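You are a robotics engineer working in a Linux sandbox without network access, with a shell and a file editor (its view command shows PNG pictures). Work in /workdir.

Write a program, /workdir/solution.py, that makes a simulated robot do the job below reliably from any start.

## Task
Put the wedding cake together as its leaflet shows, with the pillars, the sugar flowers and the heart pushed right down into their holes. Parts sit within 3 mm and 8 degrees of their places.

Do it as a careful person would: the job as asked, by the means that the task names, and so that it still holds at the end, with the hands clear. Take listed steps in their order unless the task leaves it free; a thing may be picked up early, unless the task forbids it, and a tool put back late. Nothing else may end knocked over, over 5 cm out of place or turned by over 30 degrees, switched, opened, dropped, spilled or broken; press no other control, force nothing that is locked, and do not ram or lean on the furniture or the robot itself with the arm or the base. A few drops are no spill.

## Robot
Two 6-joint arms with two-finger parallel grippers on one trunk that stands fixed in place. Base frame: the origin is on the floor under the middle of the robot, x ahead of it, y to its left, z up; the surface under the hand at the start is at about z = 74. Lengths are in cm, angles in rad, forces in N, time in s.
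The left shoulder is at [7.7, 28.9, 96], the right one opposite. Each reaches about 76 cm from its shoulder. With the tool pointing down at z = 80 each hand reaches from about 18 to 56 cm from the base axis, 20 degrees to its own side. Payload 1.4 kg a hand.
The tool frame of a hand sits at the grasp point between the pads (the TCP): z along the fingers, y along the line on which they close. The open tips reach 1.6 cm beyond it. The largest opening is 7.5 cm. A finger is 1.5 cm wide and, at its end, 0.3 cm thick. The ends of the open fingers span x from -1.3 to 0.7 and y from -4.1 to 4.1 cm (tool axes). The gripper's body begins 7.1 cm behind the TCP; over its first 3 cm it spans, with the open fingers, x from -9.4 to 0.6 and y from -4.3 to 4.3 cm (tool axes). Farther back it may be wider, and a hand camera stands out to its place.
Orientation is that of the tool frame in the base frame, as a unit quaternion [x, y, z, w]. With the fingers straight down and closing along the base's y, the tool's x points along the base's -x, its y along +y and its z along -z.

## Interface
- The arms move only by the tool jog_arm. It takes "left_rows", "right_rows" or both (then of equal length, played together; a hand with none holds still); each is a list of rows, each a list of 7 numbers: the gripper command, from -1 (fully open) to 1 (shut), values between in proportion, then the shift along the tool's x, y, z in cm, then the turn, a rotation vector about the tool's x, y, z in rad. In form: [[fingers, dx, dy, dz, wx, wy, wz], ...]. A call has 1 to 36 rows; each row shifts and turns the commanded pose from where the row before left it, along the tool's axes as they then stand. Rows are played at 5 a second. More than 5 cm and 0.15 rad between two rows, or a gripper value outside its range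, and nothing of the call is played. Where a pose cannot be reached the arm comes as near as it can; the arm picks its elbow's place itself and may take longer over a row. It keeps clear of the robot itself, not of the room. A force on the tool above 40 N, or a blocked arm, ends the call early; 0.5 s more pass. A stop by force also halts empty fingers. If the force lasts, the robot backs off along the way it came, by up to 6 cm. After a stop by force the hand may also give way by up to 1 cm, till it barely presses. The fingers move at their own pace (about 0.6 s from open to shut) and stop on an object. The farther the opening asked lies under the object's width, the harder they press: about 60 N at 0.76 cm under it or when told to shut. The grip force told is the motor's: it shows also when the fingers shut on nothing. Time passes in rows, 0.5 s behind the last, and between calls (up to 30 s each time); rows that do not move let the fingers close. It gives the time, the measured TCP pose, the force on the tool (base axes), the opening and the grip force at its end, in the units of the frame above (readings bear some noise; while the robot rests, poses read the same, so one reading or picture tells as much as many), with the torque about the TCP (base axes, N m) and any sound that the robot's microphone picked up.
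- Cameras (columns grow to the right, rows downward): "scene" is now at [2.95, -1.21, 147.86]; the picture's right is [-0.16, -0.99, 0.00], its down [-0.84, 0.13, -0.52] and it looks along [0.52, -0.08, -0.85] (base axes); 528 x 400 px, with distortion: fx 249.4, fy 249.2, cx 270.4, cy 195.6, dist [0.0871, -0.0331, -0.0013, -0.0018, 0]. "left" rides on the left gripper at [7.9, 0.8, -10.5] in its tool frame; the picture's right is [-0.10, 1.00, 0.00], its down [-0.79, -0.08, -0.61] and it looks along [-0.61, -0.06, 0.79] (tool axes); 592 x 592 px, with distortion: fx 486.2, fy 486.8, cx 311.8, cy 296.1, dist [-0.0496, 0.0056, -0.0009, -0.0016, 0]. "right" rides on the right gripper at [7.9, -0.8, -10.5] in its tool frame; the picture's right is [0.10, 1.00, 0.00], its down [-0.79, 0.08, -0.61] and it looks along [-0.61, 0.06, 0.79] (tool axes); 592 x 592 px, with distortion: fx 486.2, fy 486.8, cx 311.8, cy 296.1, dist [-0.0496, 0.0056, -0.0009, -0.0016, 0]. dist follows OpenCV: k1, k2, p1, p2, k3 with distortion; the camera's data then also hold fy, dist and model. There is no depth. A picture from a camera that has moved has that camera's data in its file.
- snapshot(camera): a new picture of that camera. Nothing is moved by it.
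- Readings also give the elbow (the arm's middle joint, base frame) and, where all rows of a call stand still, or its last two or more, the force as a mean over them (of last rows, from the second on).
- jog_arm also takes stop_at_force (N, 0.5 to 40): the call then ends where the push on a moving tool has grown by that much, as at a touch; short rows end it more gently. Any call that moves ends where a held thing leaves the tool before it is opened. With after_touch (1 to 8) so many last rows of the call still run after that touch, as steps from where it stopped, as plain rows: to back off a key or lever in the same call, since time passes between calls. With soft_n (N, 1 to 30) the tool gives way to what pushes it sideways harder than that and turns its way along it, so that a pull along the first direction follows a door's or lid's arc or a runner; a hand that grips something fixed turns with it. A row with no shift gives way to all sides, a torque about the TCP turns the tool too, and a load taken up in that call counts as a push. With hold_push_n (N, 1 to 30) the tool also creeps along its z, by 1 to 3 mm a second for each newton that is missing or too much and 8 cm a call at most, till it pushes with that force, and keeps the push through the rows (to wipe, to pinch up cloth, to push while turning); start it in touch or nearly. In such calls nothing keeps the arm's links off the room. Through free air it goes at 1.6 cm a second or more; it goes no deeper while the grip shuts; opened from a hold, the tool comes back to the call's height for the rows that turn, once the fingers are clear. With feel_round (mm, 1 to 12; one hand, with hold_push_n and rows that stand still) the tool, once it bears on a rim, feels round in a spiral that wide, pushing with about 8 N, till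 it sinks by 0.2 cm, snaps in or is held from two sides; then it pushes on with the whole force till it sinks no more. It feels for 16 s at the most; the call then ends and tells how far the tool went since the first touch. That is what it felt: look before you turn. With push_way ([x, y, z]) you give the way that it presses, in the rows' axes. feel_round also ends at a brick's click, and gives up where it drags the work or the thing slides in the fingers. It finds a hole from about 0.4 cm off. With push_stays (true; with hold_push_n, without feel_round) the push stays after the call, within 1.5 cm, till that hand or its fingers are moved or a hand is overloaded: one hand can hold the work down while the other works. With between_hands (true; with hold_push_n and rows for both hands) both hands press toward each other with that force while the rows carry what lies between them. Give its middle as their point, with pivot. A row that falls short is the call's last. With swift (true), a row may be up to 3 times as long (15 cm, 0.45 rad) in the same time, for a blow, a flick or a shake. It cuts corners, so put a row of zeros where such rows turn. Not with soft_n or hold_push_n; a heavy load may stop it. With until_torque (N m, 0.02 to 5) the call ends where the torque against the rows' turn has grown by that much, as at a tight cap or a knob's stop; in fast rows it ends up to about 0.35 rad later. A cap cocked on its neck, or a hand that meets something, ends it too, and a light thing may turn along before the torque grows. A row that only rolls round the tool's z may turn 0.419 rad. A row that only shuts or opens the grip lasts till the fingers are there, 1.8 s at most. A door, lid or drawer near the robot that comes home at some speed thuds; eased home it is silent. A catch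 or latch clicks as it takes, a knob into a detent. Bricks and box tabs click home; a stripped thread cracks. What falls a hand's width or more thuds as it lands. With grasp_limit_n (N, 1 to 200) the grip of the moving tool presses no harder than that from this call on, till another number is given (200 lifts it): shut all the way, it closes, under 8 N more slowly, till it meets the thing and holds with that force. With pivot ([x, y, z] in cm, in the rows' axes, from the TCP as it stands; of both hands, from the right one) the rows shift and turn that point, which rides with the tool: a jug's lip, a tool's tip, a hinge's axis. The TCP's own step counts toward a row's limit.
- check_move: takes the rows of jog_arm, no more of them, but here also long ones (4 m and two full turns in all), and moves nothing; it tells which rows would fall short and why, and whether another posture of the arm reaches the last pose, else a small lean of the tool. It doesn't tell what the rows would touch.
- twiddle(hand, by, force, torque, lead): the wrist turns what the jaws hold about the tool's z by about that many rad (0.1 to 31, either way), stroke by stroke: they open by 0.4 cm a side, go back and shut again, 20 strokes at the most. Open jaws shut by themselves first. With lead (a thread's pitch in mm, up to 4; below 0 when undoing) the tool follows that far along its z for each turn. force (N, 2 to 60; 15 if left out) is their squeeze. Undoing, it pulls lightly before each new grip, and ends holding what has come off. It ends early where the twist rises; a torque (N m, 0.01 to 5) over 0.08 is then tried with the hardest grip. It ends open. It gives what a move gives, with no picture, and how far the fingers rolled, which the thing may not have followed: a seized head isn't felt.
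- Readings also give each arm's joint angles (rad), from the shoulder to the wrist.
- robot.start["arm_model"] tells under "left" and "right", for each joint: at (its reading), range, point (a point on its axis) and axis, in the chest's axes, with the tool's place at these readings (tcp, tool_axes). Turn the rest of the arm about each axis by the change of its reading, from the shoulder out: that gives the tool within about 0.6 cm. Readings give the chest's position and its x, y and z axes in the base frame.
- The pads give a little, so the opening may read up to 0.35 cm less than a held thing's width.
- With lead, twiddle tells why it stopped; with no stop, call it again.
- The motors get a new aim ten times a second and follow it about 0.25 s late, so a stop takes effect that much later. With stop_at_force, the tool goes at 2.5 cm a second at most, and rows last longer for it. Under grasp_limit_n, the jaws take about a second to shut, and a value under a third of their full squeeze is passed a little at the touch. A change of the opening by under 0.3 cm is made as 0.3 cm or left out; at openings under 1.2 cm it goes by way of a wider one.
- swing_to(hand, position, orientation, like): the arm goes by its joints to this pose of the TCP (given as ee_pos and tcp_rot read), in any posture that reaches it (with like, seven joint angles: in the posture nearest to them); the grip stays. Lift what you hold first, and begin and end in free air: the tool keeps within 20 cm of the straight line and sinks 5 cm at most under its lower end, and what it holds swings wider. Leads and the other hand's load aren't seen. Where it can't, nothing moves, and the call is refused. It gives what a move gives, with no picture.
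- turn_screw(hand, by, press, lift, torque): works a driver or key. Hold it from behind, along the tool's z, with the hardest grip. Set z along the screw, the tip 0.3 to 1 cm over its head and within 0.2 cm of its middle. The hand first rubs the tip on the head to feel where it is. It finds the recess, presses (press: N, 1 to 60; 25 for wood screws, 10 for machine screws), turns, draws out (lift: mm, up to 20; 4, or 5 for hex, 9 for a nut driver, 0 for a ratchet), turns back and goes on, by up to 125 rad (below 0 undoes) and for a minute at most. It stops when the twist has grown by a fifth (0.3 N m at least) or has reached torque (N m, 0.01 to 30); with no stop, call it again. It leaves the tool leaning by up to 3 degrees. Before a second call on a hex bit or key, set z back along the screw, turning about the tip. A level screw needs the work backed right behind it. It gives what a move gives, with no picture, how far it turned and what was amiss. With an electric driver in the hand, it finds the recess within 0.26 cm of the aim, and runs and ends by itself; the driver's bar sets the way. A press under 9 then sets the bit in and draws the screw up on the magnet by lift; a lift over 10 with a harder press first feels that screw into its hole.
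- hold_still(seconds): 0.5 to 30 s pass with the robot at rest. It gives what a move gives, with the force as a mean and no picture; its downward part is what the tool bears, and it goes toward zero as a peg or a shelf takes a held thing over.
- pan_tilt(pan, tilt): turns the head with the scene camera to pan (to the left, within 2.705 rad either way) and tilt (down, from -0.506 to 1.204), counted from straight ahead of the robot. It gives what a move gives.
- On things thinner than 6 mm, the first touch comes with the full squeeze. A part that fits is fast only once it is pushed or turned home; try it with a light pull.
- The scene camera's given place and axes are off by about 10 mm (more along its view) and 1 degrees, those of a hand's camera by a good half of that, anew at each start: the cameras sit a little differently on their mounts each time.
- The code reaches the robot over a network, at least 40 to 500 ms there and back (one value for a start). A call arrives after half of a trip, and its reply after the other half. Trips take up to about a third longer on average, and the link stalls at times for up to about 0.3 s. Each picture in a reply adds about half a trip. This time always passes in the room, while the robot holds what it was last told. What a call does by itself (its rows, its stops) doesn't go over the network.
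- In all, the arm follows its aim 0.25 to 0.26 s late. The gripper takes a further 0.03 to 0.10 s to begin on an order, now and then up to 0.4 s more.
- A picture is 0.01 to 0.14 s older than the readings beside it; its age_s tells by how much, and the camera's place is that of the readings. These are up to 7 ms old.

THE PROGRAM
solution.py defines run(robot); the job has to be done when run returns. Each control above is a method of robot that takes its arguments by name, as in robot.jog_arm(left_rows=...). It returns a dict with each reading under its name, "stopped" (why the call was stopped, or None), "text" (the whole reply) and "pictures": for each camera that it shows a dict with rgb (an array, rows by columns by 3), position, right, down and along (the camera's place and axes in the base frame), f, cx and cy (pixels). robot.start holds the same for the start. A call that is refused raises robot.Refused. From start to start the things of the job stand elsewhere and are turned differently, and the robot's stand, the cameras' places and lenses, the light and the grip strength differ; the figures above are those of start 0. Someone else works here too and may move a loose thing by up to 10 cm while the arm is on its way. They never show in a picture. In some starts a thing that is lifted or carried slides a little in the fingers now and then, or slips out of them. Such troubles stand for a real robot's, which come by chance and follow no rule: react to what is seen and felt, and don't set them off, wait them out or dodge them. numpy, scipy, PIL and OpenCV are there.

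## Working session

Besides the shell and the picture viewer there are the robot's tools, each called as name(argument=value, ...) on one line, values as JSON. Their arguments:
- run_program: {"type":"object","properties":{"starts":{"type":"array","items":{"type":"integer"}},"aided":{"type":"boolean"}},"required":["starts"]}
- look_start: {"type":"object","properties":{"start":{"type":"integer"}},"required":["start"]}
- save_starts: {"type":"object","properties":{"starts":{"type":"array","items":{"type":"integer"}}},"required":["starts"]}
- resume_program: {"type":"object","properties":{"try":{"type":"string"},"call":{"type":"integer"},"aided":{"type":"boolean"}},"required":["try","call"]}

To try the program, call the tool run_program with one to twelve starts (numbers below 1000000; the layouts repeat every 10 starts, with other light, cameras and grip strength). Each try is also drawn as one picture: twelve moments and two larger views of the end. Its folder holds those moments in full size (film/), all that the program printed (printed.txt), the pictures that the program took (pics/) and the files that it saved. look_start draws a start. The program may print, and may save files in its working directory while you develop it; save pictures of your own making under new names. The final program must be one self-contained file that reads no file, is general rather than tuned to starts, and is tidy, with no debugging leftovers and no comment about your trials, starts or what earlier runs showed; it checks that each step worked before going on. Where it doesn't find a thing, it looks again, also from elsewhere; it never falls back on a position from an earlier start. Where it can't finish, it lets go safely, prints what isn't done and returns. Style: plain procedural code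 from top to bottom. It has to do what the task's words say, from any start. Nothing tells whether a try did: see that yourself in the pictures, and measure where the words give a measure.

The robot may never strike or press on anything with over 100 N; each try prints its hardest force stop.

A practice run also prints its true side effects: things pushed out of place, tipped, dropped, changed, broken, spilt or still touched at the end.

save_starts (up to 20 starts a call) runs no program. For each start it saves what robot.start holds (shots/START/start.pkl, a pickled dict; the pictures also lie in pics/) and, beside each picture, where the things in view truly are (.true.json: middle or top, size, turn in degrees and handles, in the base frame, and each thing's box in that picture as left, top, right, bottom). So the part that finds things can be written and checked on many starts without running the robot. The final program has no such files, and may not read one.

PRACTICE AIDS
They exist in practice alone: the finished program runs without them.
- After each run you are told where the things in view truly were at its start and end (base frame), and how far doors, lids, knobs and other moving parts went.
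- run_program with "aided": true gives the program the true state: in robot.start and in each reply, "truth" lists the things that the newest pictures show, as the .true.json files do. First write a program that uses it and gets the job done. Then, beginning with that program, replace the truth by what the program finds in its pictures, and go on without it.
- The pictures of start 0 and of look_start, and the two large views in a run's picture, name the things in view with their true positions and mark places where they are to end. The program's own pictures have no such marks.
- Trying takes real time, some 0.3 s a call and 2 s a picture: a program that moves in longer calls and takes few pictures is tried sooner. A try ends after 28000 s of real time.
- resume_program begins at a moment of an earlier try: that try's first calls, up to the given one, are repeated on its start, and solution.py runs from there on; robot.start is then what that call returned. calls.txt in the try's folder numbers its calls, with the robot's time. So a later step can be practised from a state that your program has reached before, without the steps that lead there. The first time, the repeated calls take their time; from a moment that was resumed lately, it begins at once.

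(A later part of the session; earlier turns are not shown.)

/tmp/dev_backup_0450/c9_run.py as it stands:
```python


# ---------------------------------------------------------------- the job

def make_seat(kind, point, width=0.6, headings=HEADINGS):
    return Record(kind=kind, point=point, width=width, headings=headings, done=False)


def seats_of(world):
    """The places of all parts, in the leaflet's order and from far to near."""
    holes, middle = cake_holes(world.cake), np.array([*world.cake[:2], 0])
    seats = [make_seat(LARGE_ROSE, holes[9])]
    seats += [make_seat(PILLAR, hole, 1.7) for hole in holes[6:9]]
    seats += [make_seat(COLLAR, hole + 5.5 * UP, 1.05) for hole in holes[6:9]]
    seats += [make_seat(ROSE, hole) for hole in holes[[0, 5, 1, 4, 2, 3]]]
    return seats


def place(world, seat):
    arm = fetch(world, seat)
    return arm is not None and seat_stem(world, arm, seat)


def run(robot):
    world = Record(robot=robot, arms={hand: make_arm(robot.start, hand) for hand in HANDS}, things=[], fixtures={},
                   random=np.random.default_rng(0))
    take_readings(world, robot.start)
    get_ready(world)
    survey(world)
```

```bash
cd /workdir; cat dev/c8_fetch.py
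```

```text
# ---------------------------------------------------------------- fetching a part

def forget(world, thing):
    world.things = [other for other in world.things if other is not thing]


def loose(world, kind):
    return [thing for thing in world.things if thing.kind is kind and not thing.seated]


def look_round(world, arm, target, distance, count, without=None, steepness=0.8):
    """Pictures of the target from sides that differ as much as they can."""
    park(world, other_arm(world, arm))
    q, rays, distances = viewpoints(world, arm, target, distance, distance + 12)
    scores = 2 * np.minimum(open_view(world, arm, target, rays, without), 0.8) - 0.07 * distances + 0.5 * ease_of(q) \
        - 2 * np.abs(rays[:, 2] + steepness) + 3
    views = []
    while len(views) < count:
        best = travel_to_best(world, arm, q, scores - 0.2 * norm(q - arm.q))
        if best is None:
            break
        views.append(look(world, arm))
        scores -= 3 * np.exp(-(norm(rays - rays[best]) / 0.55) ** 2)
    return views


def inspect(world, arm, thing):
    """Look closely at how a part lies. Gives it as it is now, or None if it isn't there."""
    arm.grip = -1.0
    views = look_round(world, arm, middle_of(thing), 18 + 1.5 * thing.kind.spot[1], 3, thing)
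    forget(world, thing)
    seen = fit_thing(world, make_thing(thing.kind, thing.foot, thing.axis, thing.yaw), views, 2.0) if views else None
    for v in views: keep(v, 'inspect', thing=dev_thing(seen))  #D
    say('  inspect', arm.name, dev_thing(seen), 'was', middle_of(thing), dev_truth(world, seen))  #D
    if not seen or seen.quality < 0.3 or any(overlap(seen, other) for other in world.things):
        return None
    if seen.kind is MIDDLE_TIER:
        seen.yaw = tier_turn(make_thing(MIDDLE_TIER, seen.foot), views)
        say('  yaw', seen.yaw and np.degrees(seen.yaw))  #D
        if seen.yaw is None:
            return None
    world.things.append(seen)
    return seen


def holds(arm):
    """Whether the fingers are stopped at about the width of their load."""
    least, most = arm.load.widths
    return max(least - 0.4, 0.2) < arm.gap < 1.15 * most + 0.3


def let_go(world, arm, extra=1.0):
    """Open the fingers a little and draw back along them."""
    arm.load, arm.weight = None, 0.0
    set_opening(world, arm, arm.gap + extra)
    slide(world, arm, arm.pos - 4.5 * arm.rot[:, 2], arm.rot, 0.35)


def grip(world, arm, thing, rot, in_sight=True):
    """Take the part and lift it clear. Tells whether the hand holds it."""
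    kind = thing.kind
    arm.grip = 1 - open_gap(thing) / 3.75
    if not park(world, other_arm(world, arm)) \
            or not travel(world, arm, joints_for(arm, grip_point(thing) - rot @ PINCH - 4.5 * rot[:, 2], rot)):
        say('  no route')  #D
        return False
    for back in (2.0, 0.0):
        if in_sight:
            view = look(world, arm)
            shift, quality, _ = match(view, thing, 1.0)
            keep(view, 'last', thing=dev_thing(thing)); say('  last look', shift, quality, _)  #D
            if quality < 0.25 and back:
                return False
            thing.foot = thing.foot + shift * (quality > 0.25)
        slide(world, arm, grip_point(thing) - rot @ PINCH - back * rot[:, 2], rot, 0.25)
    miss = nudge(world, arm, PINCH, grip_point(thing), 0.12, 0.15, 4)
    say('  at grip', -miss, arm.force)  #D
    if norm(miss) > 0.6:
        let_go(world, arm, 0)
        return False
    for squeeze in (6, kind.squeeze) if kind is MIDDLE_TIER else (kind.squeeze,):
        set_opening(world, arm, 0, squeeze)
        take_readings(world, world.robot.hold_still(seconds=1.5 if kind in TIERS else 0.5))
    frame = rot.T @ frame_of(thing)
    pinch = (grip_point(thing) - arm.pos) @ arm.rot * [1, 0, 1]
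    arm.load = Record(kind=kind, foot=pinch - thing.grip * frame[:, 2], frame=frame, widths=thing.widths)
    if holds(arm):
        arm.weight = kind.weight
        top, rot = arm.pos + lift_for(world, thing) * UP, arm.rot
        slide(world, arm, top + 0.5 * UP, rot, 0.25)
        if arm.pos[2] < top[2] - 0.5:
            slide(world, arm, top + 1.5 * UP, rot, 0.25)
    keep(look(world, arm), 'lifted'); say('  lifted gap', arm.gap, 'lean', np.arctan2(-frame[0, 2], -frame[2, 2]), 'pinch', pinch, dev_truth(world, held(arm)))  #D
    if holds(arm):
        forget(world, thing)
        return True
    let_go(world, arm, open_gap(thing) - arm.gap)
    return False


def free_spots(world, room):
    """Places on the table with so much room round them, spread over it."""
    points = grid_around(*world.cake[:2], 24, 55)[::3, ::3].reshape(-1, 3) + TABLE_Z * UP
    inside = np.array([cv2.pointPolygonTest(world.table, tuple(point[:2]), True) for point in points])
    solids = [(*solid[:-1], 999) for solid in solids_of(world, world.things)]
    spare = np.minimum(distance_to(solids, points + 200 * UP), inside - 1) - room
    scores = np.where(spare > 0, np.minimum(spare, 2.5) - 0.1 * norm(points[:, :2] - [32, 0]), -99)
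    spots = []
    while len(spots) < 10 and scores.max() > -99:
        spots.append(points[scores.argmax()])
        scores[norm(points - spots[-1]) < 7] = -99
    return spots


def lay_down(world, arm, merits):
    """Put the held part on the table so that it can be taken anew, in a better way."""
    load, kind = arm.load, arm.load.kind
    headings, leans = (a.ravel() for a in np.meshgrid(HEADINGS[::2], np.radians(np.arange(-50, 66, 5.0))))
    rest = np.pi / 2 if kind in (HEART, PILLAR) else LYING * (kind in FLOWERS)
    rots = leaning(headings, leans) if rest else turn(2, HEADINGS) @ load.frame.T
    axes, width = rots @ load.frame[:, 2], load.widths[1]
    tilts = np.arccos(axes[:, 2].clip(-1, 1))
    points = np.vstack([points for _, points in kind.looks] + [0 * UP]) - kind.middle * UP
    heights = 0.15 - np.array([(points @ tipped_to(axis)[2]).min() for axis in axes])
    middle, options = load.foot + kind.middle * load.frame[:, 2], []
    for spot in free_spots(world, kind.spot[1] + 1.8):
        pos = spot + heights[:, None] * UP - rots @ middle
        steps = ((0, 0, width + 1.5), (3, 0, width), (0, 4.5, width + 1.5))
        scores = 0.3 * rate(world, arm, pos, rots, steps) - 3 * np.abs(tilts - rest + 0.1 * (kind in FLOWERS))
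        scores[rate(world, arm, pos, rots, steps) < 0.8] = -99
        for _ in range(6 if rest else 1):
            best = scores.argmax()
            if scores[best] < -50:
                break
            way = unit(axes[best] * [1, 1, 0])
            thing = posed(make_thing(kind, spot), np.sin(rest) * way + np.cos(rest) * UP, np.arctan2(way[1], way[0]))
            thing.foot[2] += resting_height(world, thing) - middle_of(thing)[2]
            options.append((scores[best] + max(best_grasp(world, thing, merits).score, -2), thing, pos[best], rots[best]))
            scores[unit(axes * [1, 1, 0]) @ way > 0.8] = -99
    if options:
        scores, things, pos, rots = zip(*options)
        best = travel_to_best(world, arm, joints_for(arm, np.array(pos) + 3 * UP, np.array(rots)), np.array(scores) - max(scores))
        if best is not None:
            slide(world, arm, pos[best] + 0.5 * UP, rots[best], 0.3)
            nudge(world, arm, 0 * UP, pos[best], 0.4, 0.12, 3)
            say('  lay down', dev_thing(things[best]), 'score', scores[best], 'tilt', np.degrees(np.arccos((rots[best] @ load.frame)[2, 2])), 'n', len(options), arm.pos - pos[best])  #D
            let_go(world, arm, 1.5)
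            world.things.append(things[best])
            return
    say('  NO LAY DOWN', len(options))  #D
    let_go(world, arm)


def plan_fetch(world, things, merits):
    """The best grip on any of these parts: one that leads to the seat (`direct`), or else one for laying it down anew."""
    for rank, planner in enumerate((lambda world, thing: best_grasp(world, thing, merits), grasp_to_lay_down, grasp_in_corner)):
        plan = max((planner(world, thing) for thing in things), key=lambda plan: plan.score)
        plan.direct, plan.rank = rank == 0, rank
        if plan.score > 0:
            break
    return plan


def fetch(world, seat):
    """Get a part for the seat into a hand that can put it there. Gives that arm, or None."""
    kind, merits = seat.kind, seat_merits(world, seat)
    say('FETCH', kind.name, seat.point, {h: m.max(1).round(1) for h, m in merits.items()})  #D
    for _ in range(10):
        things = loose(world, kind)
        if not things:
            find_again(world, kind)
            continue
        plan = plan_fetch(world, [thing for thing in things if thing.foot[2] > CAKE_TOP - 1] or things, merits)
        arm = plan.arm if plan.score > -4 else world.arms[HANDS[int(plan.thing.foot[1] < 0)]]
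        thing, rank = inspect(world, arm, plan.thing), plan.rank
        if not thing:
            find_again(world, kind, middle_of(plan.thing))
            continue
        plan = plan_fetch(world, [thing], merits)
        if plan.rank > rank and plan_fetch(world, loose(world, kind), merits).rank < plan.rank:
            continue
        say('  plan', plan.score, plan.rank, plan.score > -4 and plan.arm.name + str(plan.rank or '') + 's' * (plan.grip == 1), 't', world.reply['time_s'])  #D
        if plan.score > -4:
            thing.grip, thing.widths = plan.grip, plan.widths
            if grip(world, plan.arm, thing, plan.rot):
                if plan.direct:
                    return plan.arm
                lay_down(world, plan.arm, merits)
            thing.grip, thing.widths = kind.grip, kind.widths
    return None
```

```bash
cd /workdir; cat dev/c85_seat.py dev/c9_run.py
```

```text
# ---------------------------------------------------------------- aiming a held part at its seat

HOVER = 1.1


def carried(world, arm, foot, axis):
    """The tool's pose in which its load has this foot and axis, and the yaw of its seat if that matters."""
    thing = held(arm)
    period = 2 * np.pi / thing.kind.turns
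    off = (thing.yaw - world.cake[2] + period / 2) % period - period / 2
    rot = tipped_to(axis) @ turn(2, thing.yaw - off * (period > 1)) @ arm.load.frame.T
    return foot - rot @ arm.load.foot, rot


def come_over(world, arm, seat):
    """Bring the held part upright over its seat. Tells whether it got there."""
    load = arm.load
    rots = turn(2, world.cake[2] + np.linspace(0, 2 * np.pi, load.kind.turns, endpoint=False)) @ load.frame.T
    scores = seat_scores(world, arm, seat, load.foot, rots)
    park(world, other_arm(world, arm))
    best = travel_to_best(world, arm, joints_for(arm, seat.point + 2.4 * UP - rots @ load.foot, rots), scores)
    say('  over', best is not None and (scores[best], np.degrees(np.arctan2(*rots[best, 1::-1, 2]))), 't', world.reply['time_s'])  #D
    load.known, load.anchored, world.watching = np.eye(3), False, False
    return best is not None and holds(arm)


def in_picture(arm, q, points):
    """The share of the points that the arm's camera shows, clear of its fingers, in each of these postures."""
    pos, rot = true_pose(arm, q)
    local = ((points - pos[:, None]) @ rot - arm.cam_pos) @ arm.cam_rot
    x, y = np.abs(local[..., 0] / local[..., 2]), local[..., 1] / local[..., 2]
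    return ((x < 0.52) & (y > -0.55) & ((y < -0.17) | (x < 0.18) & (y < 0.15))).mean(1)


def watch(world, arm, seat):
    """Bring the other hand's camera to where it best adds to what is known of the load's place."""
    watcher, (height, radius) = other_arm(world, arm), seat.kind.edge[-1]
    watcher.grip = -1.0
    target = seat.point + 0.5 * UP
    q, rays, distances = viewpoints(world, watcher, target, 18 + radius, 34 + radius)
    doubt = np.einsum("ni,ij,nj->n", rays, arm.load.known, rays) ** -0.5
    points = np.vstack([seat.marks, seat.point + turned((HOVER, radius), (HOVER + height, radius))])
    room = np.minimum(open_view(world, watcher, target, rays), open_view(world, watcher, target + UP, rays) + 0.3)
    scores = np.interp(room, (-2, 0.45, 1.3), (-12, 2, 3)) - 0.07 * distances + 0.5 * ease_of(q) \
        - 3 * np.abs(rays[:, 2] + seat.steepness) - np.log(doubt / doubt.min(initial=9)) + 4 * in_picture(watcher, q, points) - 3
    best = travel_to_best(world, watcher, q, scores)
    say('  watch', best is not None and (rays[best], distances[best], scores[best]), 't', world.reply['time_s'])  #D
    world.watching, world.view_shift = best is not None, None


def blur(load, by):
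    """The load's place has become less sure by so much."""
    load.known = np.linalg.inv(np.linalg.inv(load.known) + by ** 2 * np.eye(3))


def doubt_of(load):
    return np.linalg.eigvalsh(np.linalg.inv(load.known)[:2, :2])[1] ** 0.5


def learn(arm, ways, amounts, errors):
    """Take in that the load's foot lies by these amounts farther along these directions than was thought."""
    ways = ways / errors[:, None]
    arm.load.known = arm.load.known + ways.T @ ways
    arm.load.foot = arm.load.foot + np.linalg.solve(arm.load.known, ways.T @ (amounts / errors)) @ arm.rot


def hides(thing, view, point):
    """Whether the thing's lower end comes between the camera and the point."""
    height, radius = thing.kind.edge[-1]
    local = (point + np.outer(np.arange(0, 15, 0.2), unit(view.pos - point)) - thing.foot) @ frame_of(thing)
    return ((norm(local[:, :2]) < radius) & (local[:, 2] > thing.kind.edge[0][0] - 0.15) & (local[:, 2] < height)).any()


def sight(world, arm, eye, seat, reach):
    """Measure the held part against the holes at its seat in one picture."""
    load, view, thing = arm.load, look(world, eye), held(arm)
    if eye is arm and load.kind is MIDDLE_TIER:
        off = tier_turn(thing, [view])
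        keep(view, 'yaw', thing=dev_thing(thing), squash=thing.squash); say('    turn', off and np.degrees(off), 'yaw', np.degrees(thing.yaw + (off or 0)), dev_truth(world, thing))  #D
        load.frame = load.frame @ turn(2, off or 0.0)
        return
    error = None if eye is arm else world.view_shift
    if error is None:
        error = hole_shift(view, [mark for mark in seat.marks if not hides(thing, view, mark)], seat.width, 0.9)
    if error is not None:
        view.pos, load.anchored = view.pos + error, True
        if eye is not arm:
            world.view_shift = error
    shift, axis, clarity = (trace_ribbon if load.kind in TIERS else trace)(view, thing, reach)
    keep(view, 'sight', guess=dev_thing(thing), squash=thing.squash, fit=(thing.foot + shift, axis), marks=seat.marks, width=seat.width, reach=reach, anchored=error is not None)  #D
    if clarity > 0.08 and (error is not None or reach > 0.9):
        ray = unit(thing.foot - view.pos)
        side = unit(np.cross(axis, ray))
        ways = np.array([side, np.cross(ray, side)])
        learn(arm, ways, ways @ shift, np.array([0.03, 0.05 + 0.03 * load.kind.edge[-1][1]]) + 0.22 * (error is None))
        load.frame = rotation((0.5 if eye is arm else 0.8) * np.cross(thing.axis, axis) @ arm.rot) @ load.frame
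    say('    sight', eye.name[0], error, float(clarity), 'moved', shift, 'tip', held(arm).foot - seat.point, 'axis', held(arm).axis)  #D


def measure(world, arm, seat, reach, viewpoints_left):
    """Measure the held part with both hands' cameras, from further viewpoints while it is in doubt."""
    sight(world, arm, arm, seat, reach)
    for moves in range(viewpoints_left + 1):
        if moves or not world.watching:
            watch(world, arm, seat)
        if world.watching:
            sight(world, arm, other_arm(world, arm), seat, reach)
        if doubt_of(arm.load) < 0.1:
            break


def sinking_way(arm):
    """Where the load's foot goes for each cm that it rises when only the shoulder turns."""
    lever = levers(arm, arm.load.foot)[:, 1]
    return lever / lever[2]


def sink(world, arm, z, press):
    """Lower the load's foot to this height and press on a little, by the shoulder alone so that it keeps its aim."""
    lead = (arm.trail * strain(arm, arm.q))[1]
    for extra in (0.0, 0.4):
        depth = held(arm).foot[2] - z + press + extra
        step = -depth / levers(arm, arm.load.foot)[2, 1]
        shares = np.append(np.linspace(0, 1, int(abs(depth) / 0.55) + 3)[1:], [1, 1])
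        play(world, arm, arm.q + np.outer(np.append(step * shares + lead, step), np.eye(6)[1]))
        if held(arm).foot[2] < z + 0.12:
            break


def aim(world, arm, seat, landing, axis):
    """Hold the part so that it will sink to this place with this axis. Tells whether it is known to be there."""
    load = arm.load
    slide(world, arm, *carried(world, arm, landing + (HOVER + 0.6) * sinking_way(arm), axis), 0.25)
    blur(load, 0.2)
    for step in range(7):
        measure(world, arm, seat, 1.0 if doubt_of(load) > 0.3 else 0.5, 2 if step < 3 else 0)
        foot = held(arm).foot
        goal = landing + sinking_way(arm) * np.clip(foot[2] - landing[2], HOVER - 0.3, HOVER + 0.3)
        pos, rot = carried(world, arm, goal, axis)
        twist = rotvec(rot @ arm.rot.T)
        say('   aim', step, 'miss', foot - goal, 'twist', twist, 'doubt', doubt_of(load), dev_truth(world, held(arm)))  #D
        if not holds(arm) or step and not load.anchored:
            return False
        if step < 3 and norm(twist / [0.06, 0.06, 0.008 * load.kind.turns]) > 1:
            slide(world, arm, pos, rot, 0.25)
            blur(load, 0.12)
        elif norm(foot - goal) < 0.08 + 0.01 * step:
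            break
        else:
            nudge(world, arm, load.foot, landing + sinking_way(arm) * HOVER, 0.05, 0.25, 3)
            blur(load, 0.04)
    return doubt_of(load) < 0.3


# ---------------------------------------------------------------- putting a part in its seat

def lower(world, arm, foot):
    slide(world, arm, foot - arm.rot @ arm.load.foot, arm.rot, 0.15, touching=True)


def push_home(world, arm, seat):
    """Push the part down, harder each time, till it is as deep as it should be."""
    bottom = seat.point - seat.travel * UP
    for beyond in (0.5, 1.2, 2.5, 4.5):
        lower(world, arm, bottom - beyond * UP)
        say('  push', held(arm).foot - bottom, arm.force, arm.gap, dev_truth(world, make_thing(seat.kind, bottom)))  #D
        if held(arm).foot[2] < bottom[2] + 0.2:
            break


def fit_stem(world, arm, seat, point):
    """Put a stem or a pillar into its hole. Tells whether it went in."""
    if not aim(world, arm, seat, point, UP):
        return False
    sink(world, arm, point[2], 0.45)
    lower(world, arm, point - 1.3 * UP)
    say('  probe', held(arm).foot - seat.point, arm.force, dev_truth(world, held(arm)))  #D
    if held(arm).foot[2] > point[2] - 0.6:
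        return False
    push_home(world, arm, seat)
    return True


def fit_collar(world, arm, seat, point):
    """Hook a collar's low edge beside the pillar's top, swing it against the pillar and tip it down over it."""
    low = arm.side * unit(levers(arm, arm.load.foot)[:, 0])
    slanted = unit(UP + 0.25 * low)
    if not aim(world, arm, seat, point + 0.3 * low - 0.07 * unit(arm.rot[:, 2] * [1, 1, 0]), slanted):
        return False
    sink(world, arm, point[2] - 0.1, 0.35)
    say('  sunk', held(arm).foot - seat.point, dev_truth(world, make_thing(COLLAR, seat.point)))  #D
    lever, lead = levers(arm, arm.load.foot), arm.trail * strain(arm, arm.q)
    swing, drop = -arm.side * (0.9 / norm(lever[:, 0]) + lead[0]), -0.6 / lever[2, 1] + lead[1]
    shares = np.clip(np.arange(1, 10)[:, None] / [4, 3] - [0, 1.5], 0, 1)
    play(world, arm, arm.q + shares * [swing, drop] @ np.eye(2, 6))
    glide(world, arm, [joints_for(arm, *carried(world, arm, point - push * low - depth * UP, axis))
                       for push, depth, axis in ((0.4, 0.7, slanted), (0.3, 1.1, UP), (0.0, 1.3, UP))], 0.15, touching=True)
    say('  tipped', held(arm).foot - seat.point, arm.force, dev_truth(world, held(arm)))  #D
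    if held(arm).foot[2] > point[2] - 0.6:
        return False
    push_home(world, arm, seat)
    return True


def fit_middle_tier(world, arm, seat, point):
    """Slant the tier and put two pegs into their pillars, then let it tip level between loosened fingers."""
    low = max(unit(BUD_HOLES * [1, 1, 0]) @ turn(2, world.cake[2]).T, key=lambda way: abs(way @ arm.rot[:, 1]))
    slanted = unit(UP + 0.17 * low)
    landing = point + 2.3 * (low - norm(held(arm).squash @ arm.rot[:, 1]) * tipped_to(slanted) @ low)
    if not aim(world, arm, seat, landing, slanted):
        return False
    T = lambda s: (keep(look(world, other_arm(world, arm)), 'tier'), say('  ', s, held(arm).foot - landing, arm.force, arm.gap, dev_truth(world, make_thing(MIDDLE_TIER, seat.point - UP))))  #D
    sink(world, arm, landing[2] - 0.65, 0.15)
    T('sunk')  #D
    if held(arm).foot[2] > landing[2] - 0.4:
        return False
    pos, rot, arm.weight = arm.pos, arm.rot, 0.0
    leaning_on = arm.q + joints_for(arm, pos + low, rot) - joints_for(arm, pos, rot)
    play(world, arm, [leaning_on])
    T('preload')  #D
    arm.grip = 1 - 1.45 / 3.75
    play(world, arm, [leaning_on] * 14)
    T('caged')  #D
    slide(world, arm, pos - low, rot, 0.15, touching=True)
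    T('level')  #D
    return True


def fit_top_tier(world, arm, seat, point):
    """Rest the top tier's hole lightly on the dowel, down which it slides by itself."""
    if not aim(world, arm, seat, point, UP):
        return False
    sink(world, arm, point[2], 0.25)
    keep(look(world, other_arm(world, arm)), 'tier'); say('  sunk', held(arm).foot - seat.point, arm.force, dev_truth(world, make_thing(TOP_TIER, seat.point)))  #D
    return True


def shows_in_place(view, thing, slack):
    """Whether the picture shows the part upright in its place, at most so much too high."""
    if thing.kind is PILLAR:
        shift = hole_shift(view, [thing.foot + 12.5 * UP], 1.05, 1.2)
    elif thing.kind in TIERS:
        shift, axis, clarity = trace_ribbon(view, thing, 1.2)
        say('  axis', axis, float(clarity))  #D
        shift = shift if clarity > 0.08 and norm(axis[:2]) < 0.07 else None
    else:
        shift, quality, _ = match(view, thing, 1.2)
        say('  quality', quality, _)  #D
        shift = shift if quality > 0.25 else None
    keep(view, 'sits', thing=dev_thing(thing)); say('  SITS', shift, dev_truth(DEV, thing))  #D
    return shift is not None and shift[2] < slack and norm(shift) < 0.9


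def sits(world, arm, thing):
    """Whether the part is seen to be down in its place: by the other hand's camera, or else from further sides."""
    watcher = other_arm(world, arm)
    if world.watching and world.view_shift is not None:
        view = look(world, watcher)
        view.pos = view.pos + world.view_shift
        if shows_in_place(view, thing, 0.3):
            return True
    arm.grip = -1.0
    return any(shows_in_place(view, thing, 0.4) for eye in (watcher, arm, watcher)
               for view in look_round(world, eye, grip_point(thing), 20 + thing.kind.spot[1], 2, thing, 0.4))


def put(world, arm, seat):
    """Put the held part in its seat, trying a little to the side if it won't go. Tells whether it sits there."""
    kind = seat.kind
    fit = {COLLAR.name: fit_collar, MIDDLE_TIER.name: fit_middle_tier, TOP_TIER.name: fit_top_tier}.get(kind.name, fit_stem)
    if not come_over(world, arm, seat):
        return False
    for attempt in range(7):
        entered = fit(world, arm, seat, seat.point + ring(0.1 * attempt ** 0.5 * (attempt > 1), [137.5 * attempt])[0])
        say('  TRY', attempt, held(arm).foot - seat.point, 'IN' if entered else 'out', arm.gap, 't', world.reply['time_s'])  #D
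        if entered:
            left, rot = held(arm), arm.rot
            let_go(world, arm, 2.5 if kind is MIDDLE_TIER else 1.0)
            thing = make_thing(kind, seat.point - kind.depth * UP, UP, world.cake[2])
            world.things.append(thing)
            thing.seated = sits(world, arm, thing)
            if thing.seated:
                return True
            forget(world, thing)
            say('  TAKE BACK')  #D
            if not (grip(world, arm, left, rot, in_sight=False) and come_over(world, arm, seat)):
                return False
        elif not (holds(arm) and arm.load.anchored):
            return False
        elif attempt % 2:
            world.watching = False
        blur(arm.load, 0.25)
    return False


# ---------------------------------------------------------------- the job

def make_seat(kind, point, marks=None, width=0.6, steepness=0.45):
    """A place for a part: where its foot goes in, and the holes by which that place is recognised."""
    return Record(kind=kind, point=point, marks=np.array([point]) if marks is None else marks, width=width,
                  steepness=steepness, travel={COLLAR.name: 3.0, TOP_TIER.name: 0.3}.get(kind.name, kind.depth))


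def seats_of(world):
    """The places of all parts, in the leaflet's order and from far to near."""
    holes, middle = cake_holes(world.cake), np.array([*world.cake[:2], 0])
    bores = holes[6:9] + (PILLAR_TOP - CAKE_TOP) * UP
    bud_holes = middle + MIDDLE_TOP * UP + BUD_HOLES * [1, 1, 0] @ turn(2, world.cake[2]).T
    return [make_seat(LARGE_ROSE, holes[9]),
            *[make_seat(PILLAR, hole, width=1.7) for hole in holes[6:9]],
            *[make_seat(COLLAR, bore, width=1.05, steepness=0.4) for bore in bores],
            *[make_seat(ROSE, hole) for hole in holes[[0, 5, 1, 4, 2, 3]]],
            make_seat(MIDDLE_TIER, middle + PILLAR_TOP * UP, bores, 1.05, 0.22),
            make_seat(TOP_TIER, middle + DOWEL_TOP * UP, bud_holes, steepness=0.35),
            *[make_seat(BUD, hole) for hole in bud_holes],
            make_seat(HEART, middle + SUMMIT * UP)]


def place(world, number):
    """Fill a seat, starting over where something goes wrong. Tells whether its part is seen to sit in it."""
    for _ in range(4):
        seat = seats_of(world)[number]
        arm = fetch(world, seat)
        if arm is None:
            break
        if put(world, arm, seat):
            return True
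        last_place = arm.pos
        say('  PUT FAILED', bool(arm.load), arm.gap)  #D
        if arm.load and holds(arm):
            slide(world, arm, arm.pos + 2.5 * UP, arm.rot, 0.25)
            lay_down(world, arm, seat_merits(world, seat))
        arm.load, arm.weight, arm.grip = None, 0.0, -1.0
        follow_cake(world)
        find_again(world, seat.kind, last_place)
    return False


def run(robot):
    world = Record(robot=robot, arms={hand: make_arm(robot.start, hand) for hand in HANDS}, things=[], fixtures={},
                   random=np.random.default_rng(0))
    take_readings(world, robot.start)
    if not get_ready(world):
        print("Nothing is done: the bottom tier was not found.")
        return
    survey(world)
    names = [seat.kind.name for seat in seats_of(world)]
    done = 0
    while done < len(names) and place(world, done):
        done += 1
    for arm in world.arms.values():
        arm.grip = -1.0
        park(world, arm)
    print("Not put in place: " + ", ".join(names[done:]) + "." if done < len(names) else "The cake is put together.")
```

```bash
cd /workdir; cat dev/c4_plan.py dev/c5_grasp.py
```

```text
# ---------------------------------------------------------------- keeping clear

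# A finger as rows of balls: z, radius and the x of each ball.
FINGER = ((1.3, 0.3, (-0.3, 0.25)), (0.5, 0.35, (-0.95, -0.3, 0.3)), (-0.5, 0.45, (-1.6, -0.7, 0.25)),
          (-1.8, 0.6, (-2.3, -1.05, 0.15)), (-3.3, 0.8, (-3.1, -1.55, 0.0)), (-5.0, 0.95, (-4.1, -2.05, 0.0)),
          (-6.5, 1.1, (-5.0, -2.5, 0.0)))
PALM = [(x, y, -8.7, 1.9) for x in (-7.8, -5.3, -2.8, -0.3) for y in (-4.3, -1.5, 1.5, 4.3)]
MOTOR = [(-4.4, 0, -12, 3.4), (-4.4, 0, -15.5, 3.6), (-4.4, 0, -19, 3.6)]
BRACKET = [(x, 0, -12, 1.3) for x in (0.5, 3.0, 5.5)]
BODY = [(-6, 0, 0, 20, 46, 2.5, 91.5), (6, 30, 0, 0, 0, 6.5, 102), (6, -30, 0, 0, 0, 6.5, 102)]


def hand_balls(arm, gap):
    """Balls (x, y, z, radius) that cover a hand, in its tool frame."""
    fingers = [(x, side * (gap / 2 + r), z, r) for z, r, xs in FINGER for x in xs for side in (-1, 1)]
    return np.array(fingers + PALM + MOTOR + BRACKET + [(8.6, 0.8 * arm.side, -11.4, 2.2)])


def arm_balls(arm, q, gap):
    """Middles (..., n, 3) and radii of the balls that cover the whole arm at joint angles q."""
    pos, rot = true_pose(arm, q)
    hand = hand_balls(arm, gap)
    joints = chain(arm, q + arm.zero)[2]
    links = [joints[..., i, :] * (1 - s) + joints[..., i + 1, :] * s
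             for i, shares in ((3, (0.5, 1.0)), (2, (0.2, 0.4, 0.6, 0.8, 1.0)), (1, (0.3, 0.55, 0.8, 1.0)))
             for s in shares]
    middles = np.concatenate([pos[..., None, :] + hand[:, :3] @ np.swapaxes(rot, -1, -2), np.stack(links, -2)], -2)
    return middles, np.concatenate([hand[:, 3], np.full(len(links), 4.8)])


def distance_to(solids, points, flat=0.0):
    """From points (or level discs of radius `flat`) to the nearest solid.

    A solid stands on the table: x, y, yaw, half length, half width, rounding and top.
    """
    nearest = points[..., 2] - TABLE_Z
    for x, y, yaw, length, width, rounding, top in solids:
        dx, dy, c, s = points[..., 0] - x, points[..., 1] - y, np.cos(yaw), np.sin(yaw)
        along, across = np.abs(c * dx + s * dy) - length, np.abs(c * dy - s * dx) - width
        beside = np.hypot(np.maximum(along, 0), np.maximum(across, 0)) - rounding - flat \
            + np.minimum(np.maximum(along, across), 0)
        above = points[..., 2] - top
        nearest = np.minimum(nearest, np.where((beside > 0) & (above > 0), np.hypot(beside, above), np.maximum(beside, above)))
    return nearest


def between_arms(first, second):
    """The gap between sets of balls: the first (..., n, 3), the second (m, 3)."""
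    (a, a_radii), (b, b_radii) = first, second
    squares = (a * a).sum(-1)[..., None] + (b * b).sum(-1) - 2 * a @ b.T
    return (np.sqrt(np.maximum(squares, 0)) - a_radii[:, None] - b_radii).min((-1, -2))


def solids_of(world, things, gripped=None):
    """The fixtures and these things as solids, but for the piece that is to be gripped at this point."""
    solids = BODY + [solid for fixture in world.fixtures.values() for solid in fixture]
    for thing in things:
        upright, lying = abs(thing.axis[2]), norm(thing.axis[:2])
        for low, high, radius in thing.kind.shape:
            middle, half = thing.foot + thing.axis * (low + high) / 2, (high - low) / 2
            if gripped is None or norm(gripped - middle) > half or norm(np.cross(gripped - middle, thing.axis)) > 0.01:
                solids.append((*middle[:2], np.arctan2(thing.axis[1], thing.axis[0]), half * lying, radius * (1 - upright),
                               radius * upright, middle[2] + half * upright + radius * lying))
    return solids


def clearance(world, arm, q, gap=None, gripped=None, loaded=True, alone=False):
    """The room around the arm and its load at joint angles q (..., 6); -9 out of reach."""
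    room = np.full(q.shape[:-1], -9.0)
    good = (joint_room(q) > 0.04) & (np.nan_to_num(q[..., 2]) > 0.2)
    if good.any():
        other = other_arm(world, arm)
        solids = solids_of(world, world.things + ([held(other)] if other.load else []), gripped)
        middles, radii = arm_balls(arm, q[good], arm.gap if gap is None else gap)
        free = (distance_to(solids, middles[:, :-4]) - radii[:-4]).min(-1)
        if loaded and arm.load:
            pos, rot = true_pose(arm, q[good])
            for low, high, radius in arm.load.kind.shape:
                ball = min(radius, (high - low) / 2)
                heights = np.linspace(low + ball, high - ball, int((high - low) / 1.6) + 1)[:, None]
                points = pos[:, None] + (arm.load.foot + heights * arm.load.frame[:, 2]) @ np.swapaxes(rot, -1, -2)
                free = np.minimum(free, distance_to(solids, points, radius - ball).min(-1) - ball)
        if not alone:
            free = np.minimum(free, between_arms((middles, radii), arm_balls(other, other.q, other.gap)) - 3.0)
        room[good] = free
    return room


def other_arm(world, arm):
    return world.arms[HANDS[arm.name == "left"]]


def find_route(world, arm, goal, margin=3.0):
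    """Joint angles that lead to the goal with room to spare, a heavy load upright; None if there are none."""
    ends = np.array([arm.q, goal])
    (pos, rot), end_room = chain(arm, ends)[:2], clearance(world, arm, ends)
    stops = ends[:, None] + np.zeros((2, 400, 6))
    spread = np.linspace(0, 1, 400)[:, None]
    for end in (0, 1):
        shift = world.random.uniform([-22, -14, 0], [6, 14, 22], (400, 3)) * spread ** 0.7
        shift += (pos[1 - end] - pos[end]) * world.random.uniform(0, 0.4, (400, 1)) * spread
        tip = turn(1, world.random.uniform(-0.9, 0.2, 400) * spread[:, 0] * (arm.weight == 0))
        stops[end] = nominal_joints(arm, pos[end] + shift, rot[end] @ tip)
    corners = np.stack([arm.q + 0 * stops[0], *stops, goal + 0 * stops[0]], 1)
    corners[0, 1:3] = ends
    corners = corners[(joint_room(corners[:, 1:3]).min(1) > 0) | (np.arange(400) == 0)]
    if arm.weight:
        ways = straight_way(arm, corners[:, :-1], corners[:, 1:], 12).reshape(len(corners), -1, 6)
    else:
        ways = np.linspace(corners[:, :-1], corners[:, 1:], 12, axis=2).reshape(len(corners), -1, 6)
    ways = ways[joint_room(ways[:, 1:]).min(1) > 0.0]
    best, route = -0.9 * margin, None
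    for way in ways[np.argsort(effort(arm, ways).sum(1))]:
        way = np.vstack([arm.q, spaced(arm, arm.q, way[1:], 0.45)]) if effort(arm, way).max() > 0.45 else way
        points = chain(arm, way)[0]
        wanted = np.minimum(margin, (np.maximum(end_room, -1) - 0.3 + 0.3 * norm(points[:, None] - pos)).min(1))
        room = clearance(world, arm, way[2:])
        spare = np.where(room < np.minimum(wanted[2:], 0.8), -9, room - wanted[2:]).min()
        if spare > best:
            best, route = spare, way
        if spare > -0.3:
            break
    return route


def travel(world, arm, goal):
    """Go to the joint angles around whatever is in the way. Tells whether the arm got there."""
    route = find_route(world, arm, goal) if joint_room(goal) > 0 else None
    return route is not None and glide(world, arm, route, 0.5 if arm.weight else 0.9)


def park(world, arm):
    goal = np.array([0.75 * arm.side, -0.3, 1.6, 1.4, 0, 0])
    return norm(arm.q - goal) < 0.1 or travel(world, arm, goal)


def travel_to_best(world, arm, postures, scores):
    """Go to the best of the postures to which there is a way. Gives its number, or None."""
    scores = np.array(scores, float)
    for _ in range(4):
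        if not len(scores) or scores.max() < -8:
            break
        best = scores.argmax()
        if travel(world, arm, postures[best]):
            return best
        scores[norm(postures - postures[best]) < 0.25] = -9
    return None


def viewpoints(world, arm, target, near, far, rows=(-0.35, -0.2), count=9000):
    """Postures that put the target in the picture, clear of the fingers, with their lines of sight and distances."""
    random = world.random.uniform
    facing = np.arctan2(*(target - arm.base)[1::-1])
    rots = leaning(facing + random(-2.4, 2.4, count), random(-0.5, 1.6, count), random(-1.8, 1.8, count))
    rays = apply(rots @ arm.cam_rot, unit(random([-0.1, rows[0], 1], [0.1, rows[1], 1], (count, 3))))
    distances = random(near, far, count)
    q = joints_for(arm, target - rays * distances[:, None] - rots @ arm.cam_pos, rots)
    good = np.flatnonzero((joint_room(q) > 0.08) & (rays[:, 2] < 0))[:1500]
    good = good[clearance(world, arm, q[good]) > 1.8]
    return q[good], rays[good], distances[good]


def open_view(world, arm, target, rays, without=None):
    """How widely the lines of sight to the target pass everything else, the other arm too."""
    back = np.array([1.0, 1.6, 2.3, 3, 4, 5, 6, 7, 8.5, 10, 12, 14, 17, 20])
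    points = target - rays[:, None] * back[:, None]
    other = other_arm(world, arm)
    middles, radii = arm_balls(other, other.q, other.gap)
    solids = solids_of(world, [thing for thing in world.things if thing is not without])
    return np.minimum(distance_to(solids, points), (norm(points[:, :, None] - middles) - radii).min(-1)).min(-1)


# ---------------------------------------------------------------- choosing postures

SEAT_LEANS = np.radians(np.arange(10, 81, 10.0))
ANY_LEANS = np.radians(np.arange(-170, 181, 10.0))
LYING = 1.2  # the tilt of a flower that rests on its head and the end of its stem


def open_gap(thing):
    return np.clip(thing.widths[1] + 1.4, 2.4, 7.5)


def ease_of(q):
    """A preference for postures away from the joints' limits and from the stretched arm."""
    return np.minimum(joint_room(q), 0.3) + np.minimum(np.nan_to_num(q[..., 2]), 0.7) \
        - 0.1 * np.nan_to_num(np.abs(q[..., 4:])).sum(-1)


def rate(world, arm, pos, rot, steps, gripped=None, least=-0.1):
    """How good many tool poses are over steps of (rise, way back along the fingers, opening); -9 if they won't do."""
    room = np.full(len(pos), 9.0)
    for rise, back, gap in steps:
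        live = room > least
        q = joints_for(arm, pos[live] + rise * UP - back * rot[live, :, 2], rot[live])
        room[live] = np.minimum(room[live], clearance(world, arm, q, gap, gripped, loaded=False, alone=True))
    return np.where(room > least, np.interp(room, (-1, 0, 0.6), (-3, 0, 1.2)) + ease_of(joints_for(arm, pos, rot)), -9)


def seat_scores(world, arm, seat, foot, rots):
    """How good these orientations of the tool are for putting a part, held with its foot there, into the seat."""
    depth, width = seat.travel, seat.kind.widths[1]
    steps = ((-depth, 0, width + 0.6), (-depth / 2, 0, width), (0, 0, width), (2.2, 0, width), (-depth, 3.5, width + 0.6))
    return rate(world, arm, seat.point - rots @ foot, rots, steps)


def seat_merits(world, seat):
    """For each hand, how good each lean on the part and each side to grip it from is for this seat."""
    kind, merits = seat.kind, {hand: [] for hand in HANDS}
    for lean in SEAT_LEANS:
        rots = leaning(world.cake[2] + kind.headings, lean)
        for hand, arm in world.arms.items():
            scores = seat_scores(world, arm, seat, PINCH - kind.grip * rots[0, 2], rots)
            merits[hand].append(np.tile(scores.reshape(kind.turns, -1).max(0), kind.turns) - 0.8 * abs(lean - kind.lean))
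    return {hand: np.array(merit) for hand, merit in merits.items()}


def grasp_scores(world, arm, thing, rots, least=-0.1):
    """How good these orientations of the tool are for gripping a part and lifting it."""
    gap, point = open_gap(thing), grip_point(thing)
    steps = ((0, 0, gap), (0, 2, gap), (0, 4.5, gap), (lift_for(world, thing), 0, thing.widths[1]))
    return rate(world, arm, point - rots @ PINCH, rots, steps, point, least) - np.abs(rots[:, 2, 1])


def grip_point(thing):
    return thing.foot + thing.grip * thing.axis


def lift_for(world, thing):
    """How far the thing has to be lifted to come clear of its holder."""
    return 1.5 + max(support_at(world, grip_point(thing) + UP) - thing.foot[2], 0)


def best_grasp(world, thing, merits, leans=SEAT_LEANS):
    """The best way to grip the thing across its axis, given each hand's merit at each lean."""
    best = Record(score=-9.0, thing=thing)
    for hand, merit in merits.items():
        arm, useful = world.arms[hand], merit > -4
        if useful.any():
            rots = frame_of(thing) @ leaning(thing.kind.headings, leans[:, None])[useful]
            scores = grasp_scores(world, arm, thing, rots) + merit[useful]
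            if scores.max() > best.score:
                best = Record(score=scores.max(), thing=thing, arm=arm, rot=rots[scores.argmax()],
                              grip=thing.grip, widths=thing.widths)
    return best


def grasp_to_lay_down(world, thing):
    """The best grip that only serves to lay the part down elsewhere."""
    slant = np.abs(ANY_LEANS - LYING * (thing.kind in FLOWERS) - 0.15)
    slant = np.minimum(slant, np.abs(ANY_LEANS + LYING - 0.15))
    merit = np.tile(3 - 1.5 * np.maximum(slant[:, None] - 0.65, 0), len(thing.kind.headings))
    return best_grasp(world, thing, dict.fromkeys(HANDS, merit), ANY_LEANS)


def grasp_in_corner(world, thing):
    """Such a grip for a part that is hemmed in: askew, by a flower's stem, or brushing what is beside it."""
    best, kind = Record(score=-9.0, thing=thing), thing.kind
    across = frame_of(thing) @ leaning(HEADINGS, ANY_LEANS[:, None]).reshape(-1, 3, 3)
    ways = [(kind.grip, kind.widths, 0.0)] + [(kind.grip, kind.widths, 0.45), (1.0, (0.5, 0.6), 0.0)] * (kind in FLOWERS)
    for grip, widths, skew in ways:
        trial = Record(**dict(vars(thing), grip=grip, widths=widths))
        rots = across @ rotation(world.random.uniform(-1, 1, (len(across), 3)) * [skew, 0.1, skew])
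        for arm in world.arms.values():
            scores = grasp_scores(world, arm, trial, rots, -0.6) + 2 - np.abs(rots[:, :, 1] @ thing.axis)
            if scores.max() > best.score:
                best = Record(score=scores.max(), thing=thing, arm=arm, rot=rots[scores.argmax()], grip=grip, widths=widths)
    return best
```

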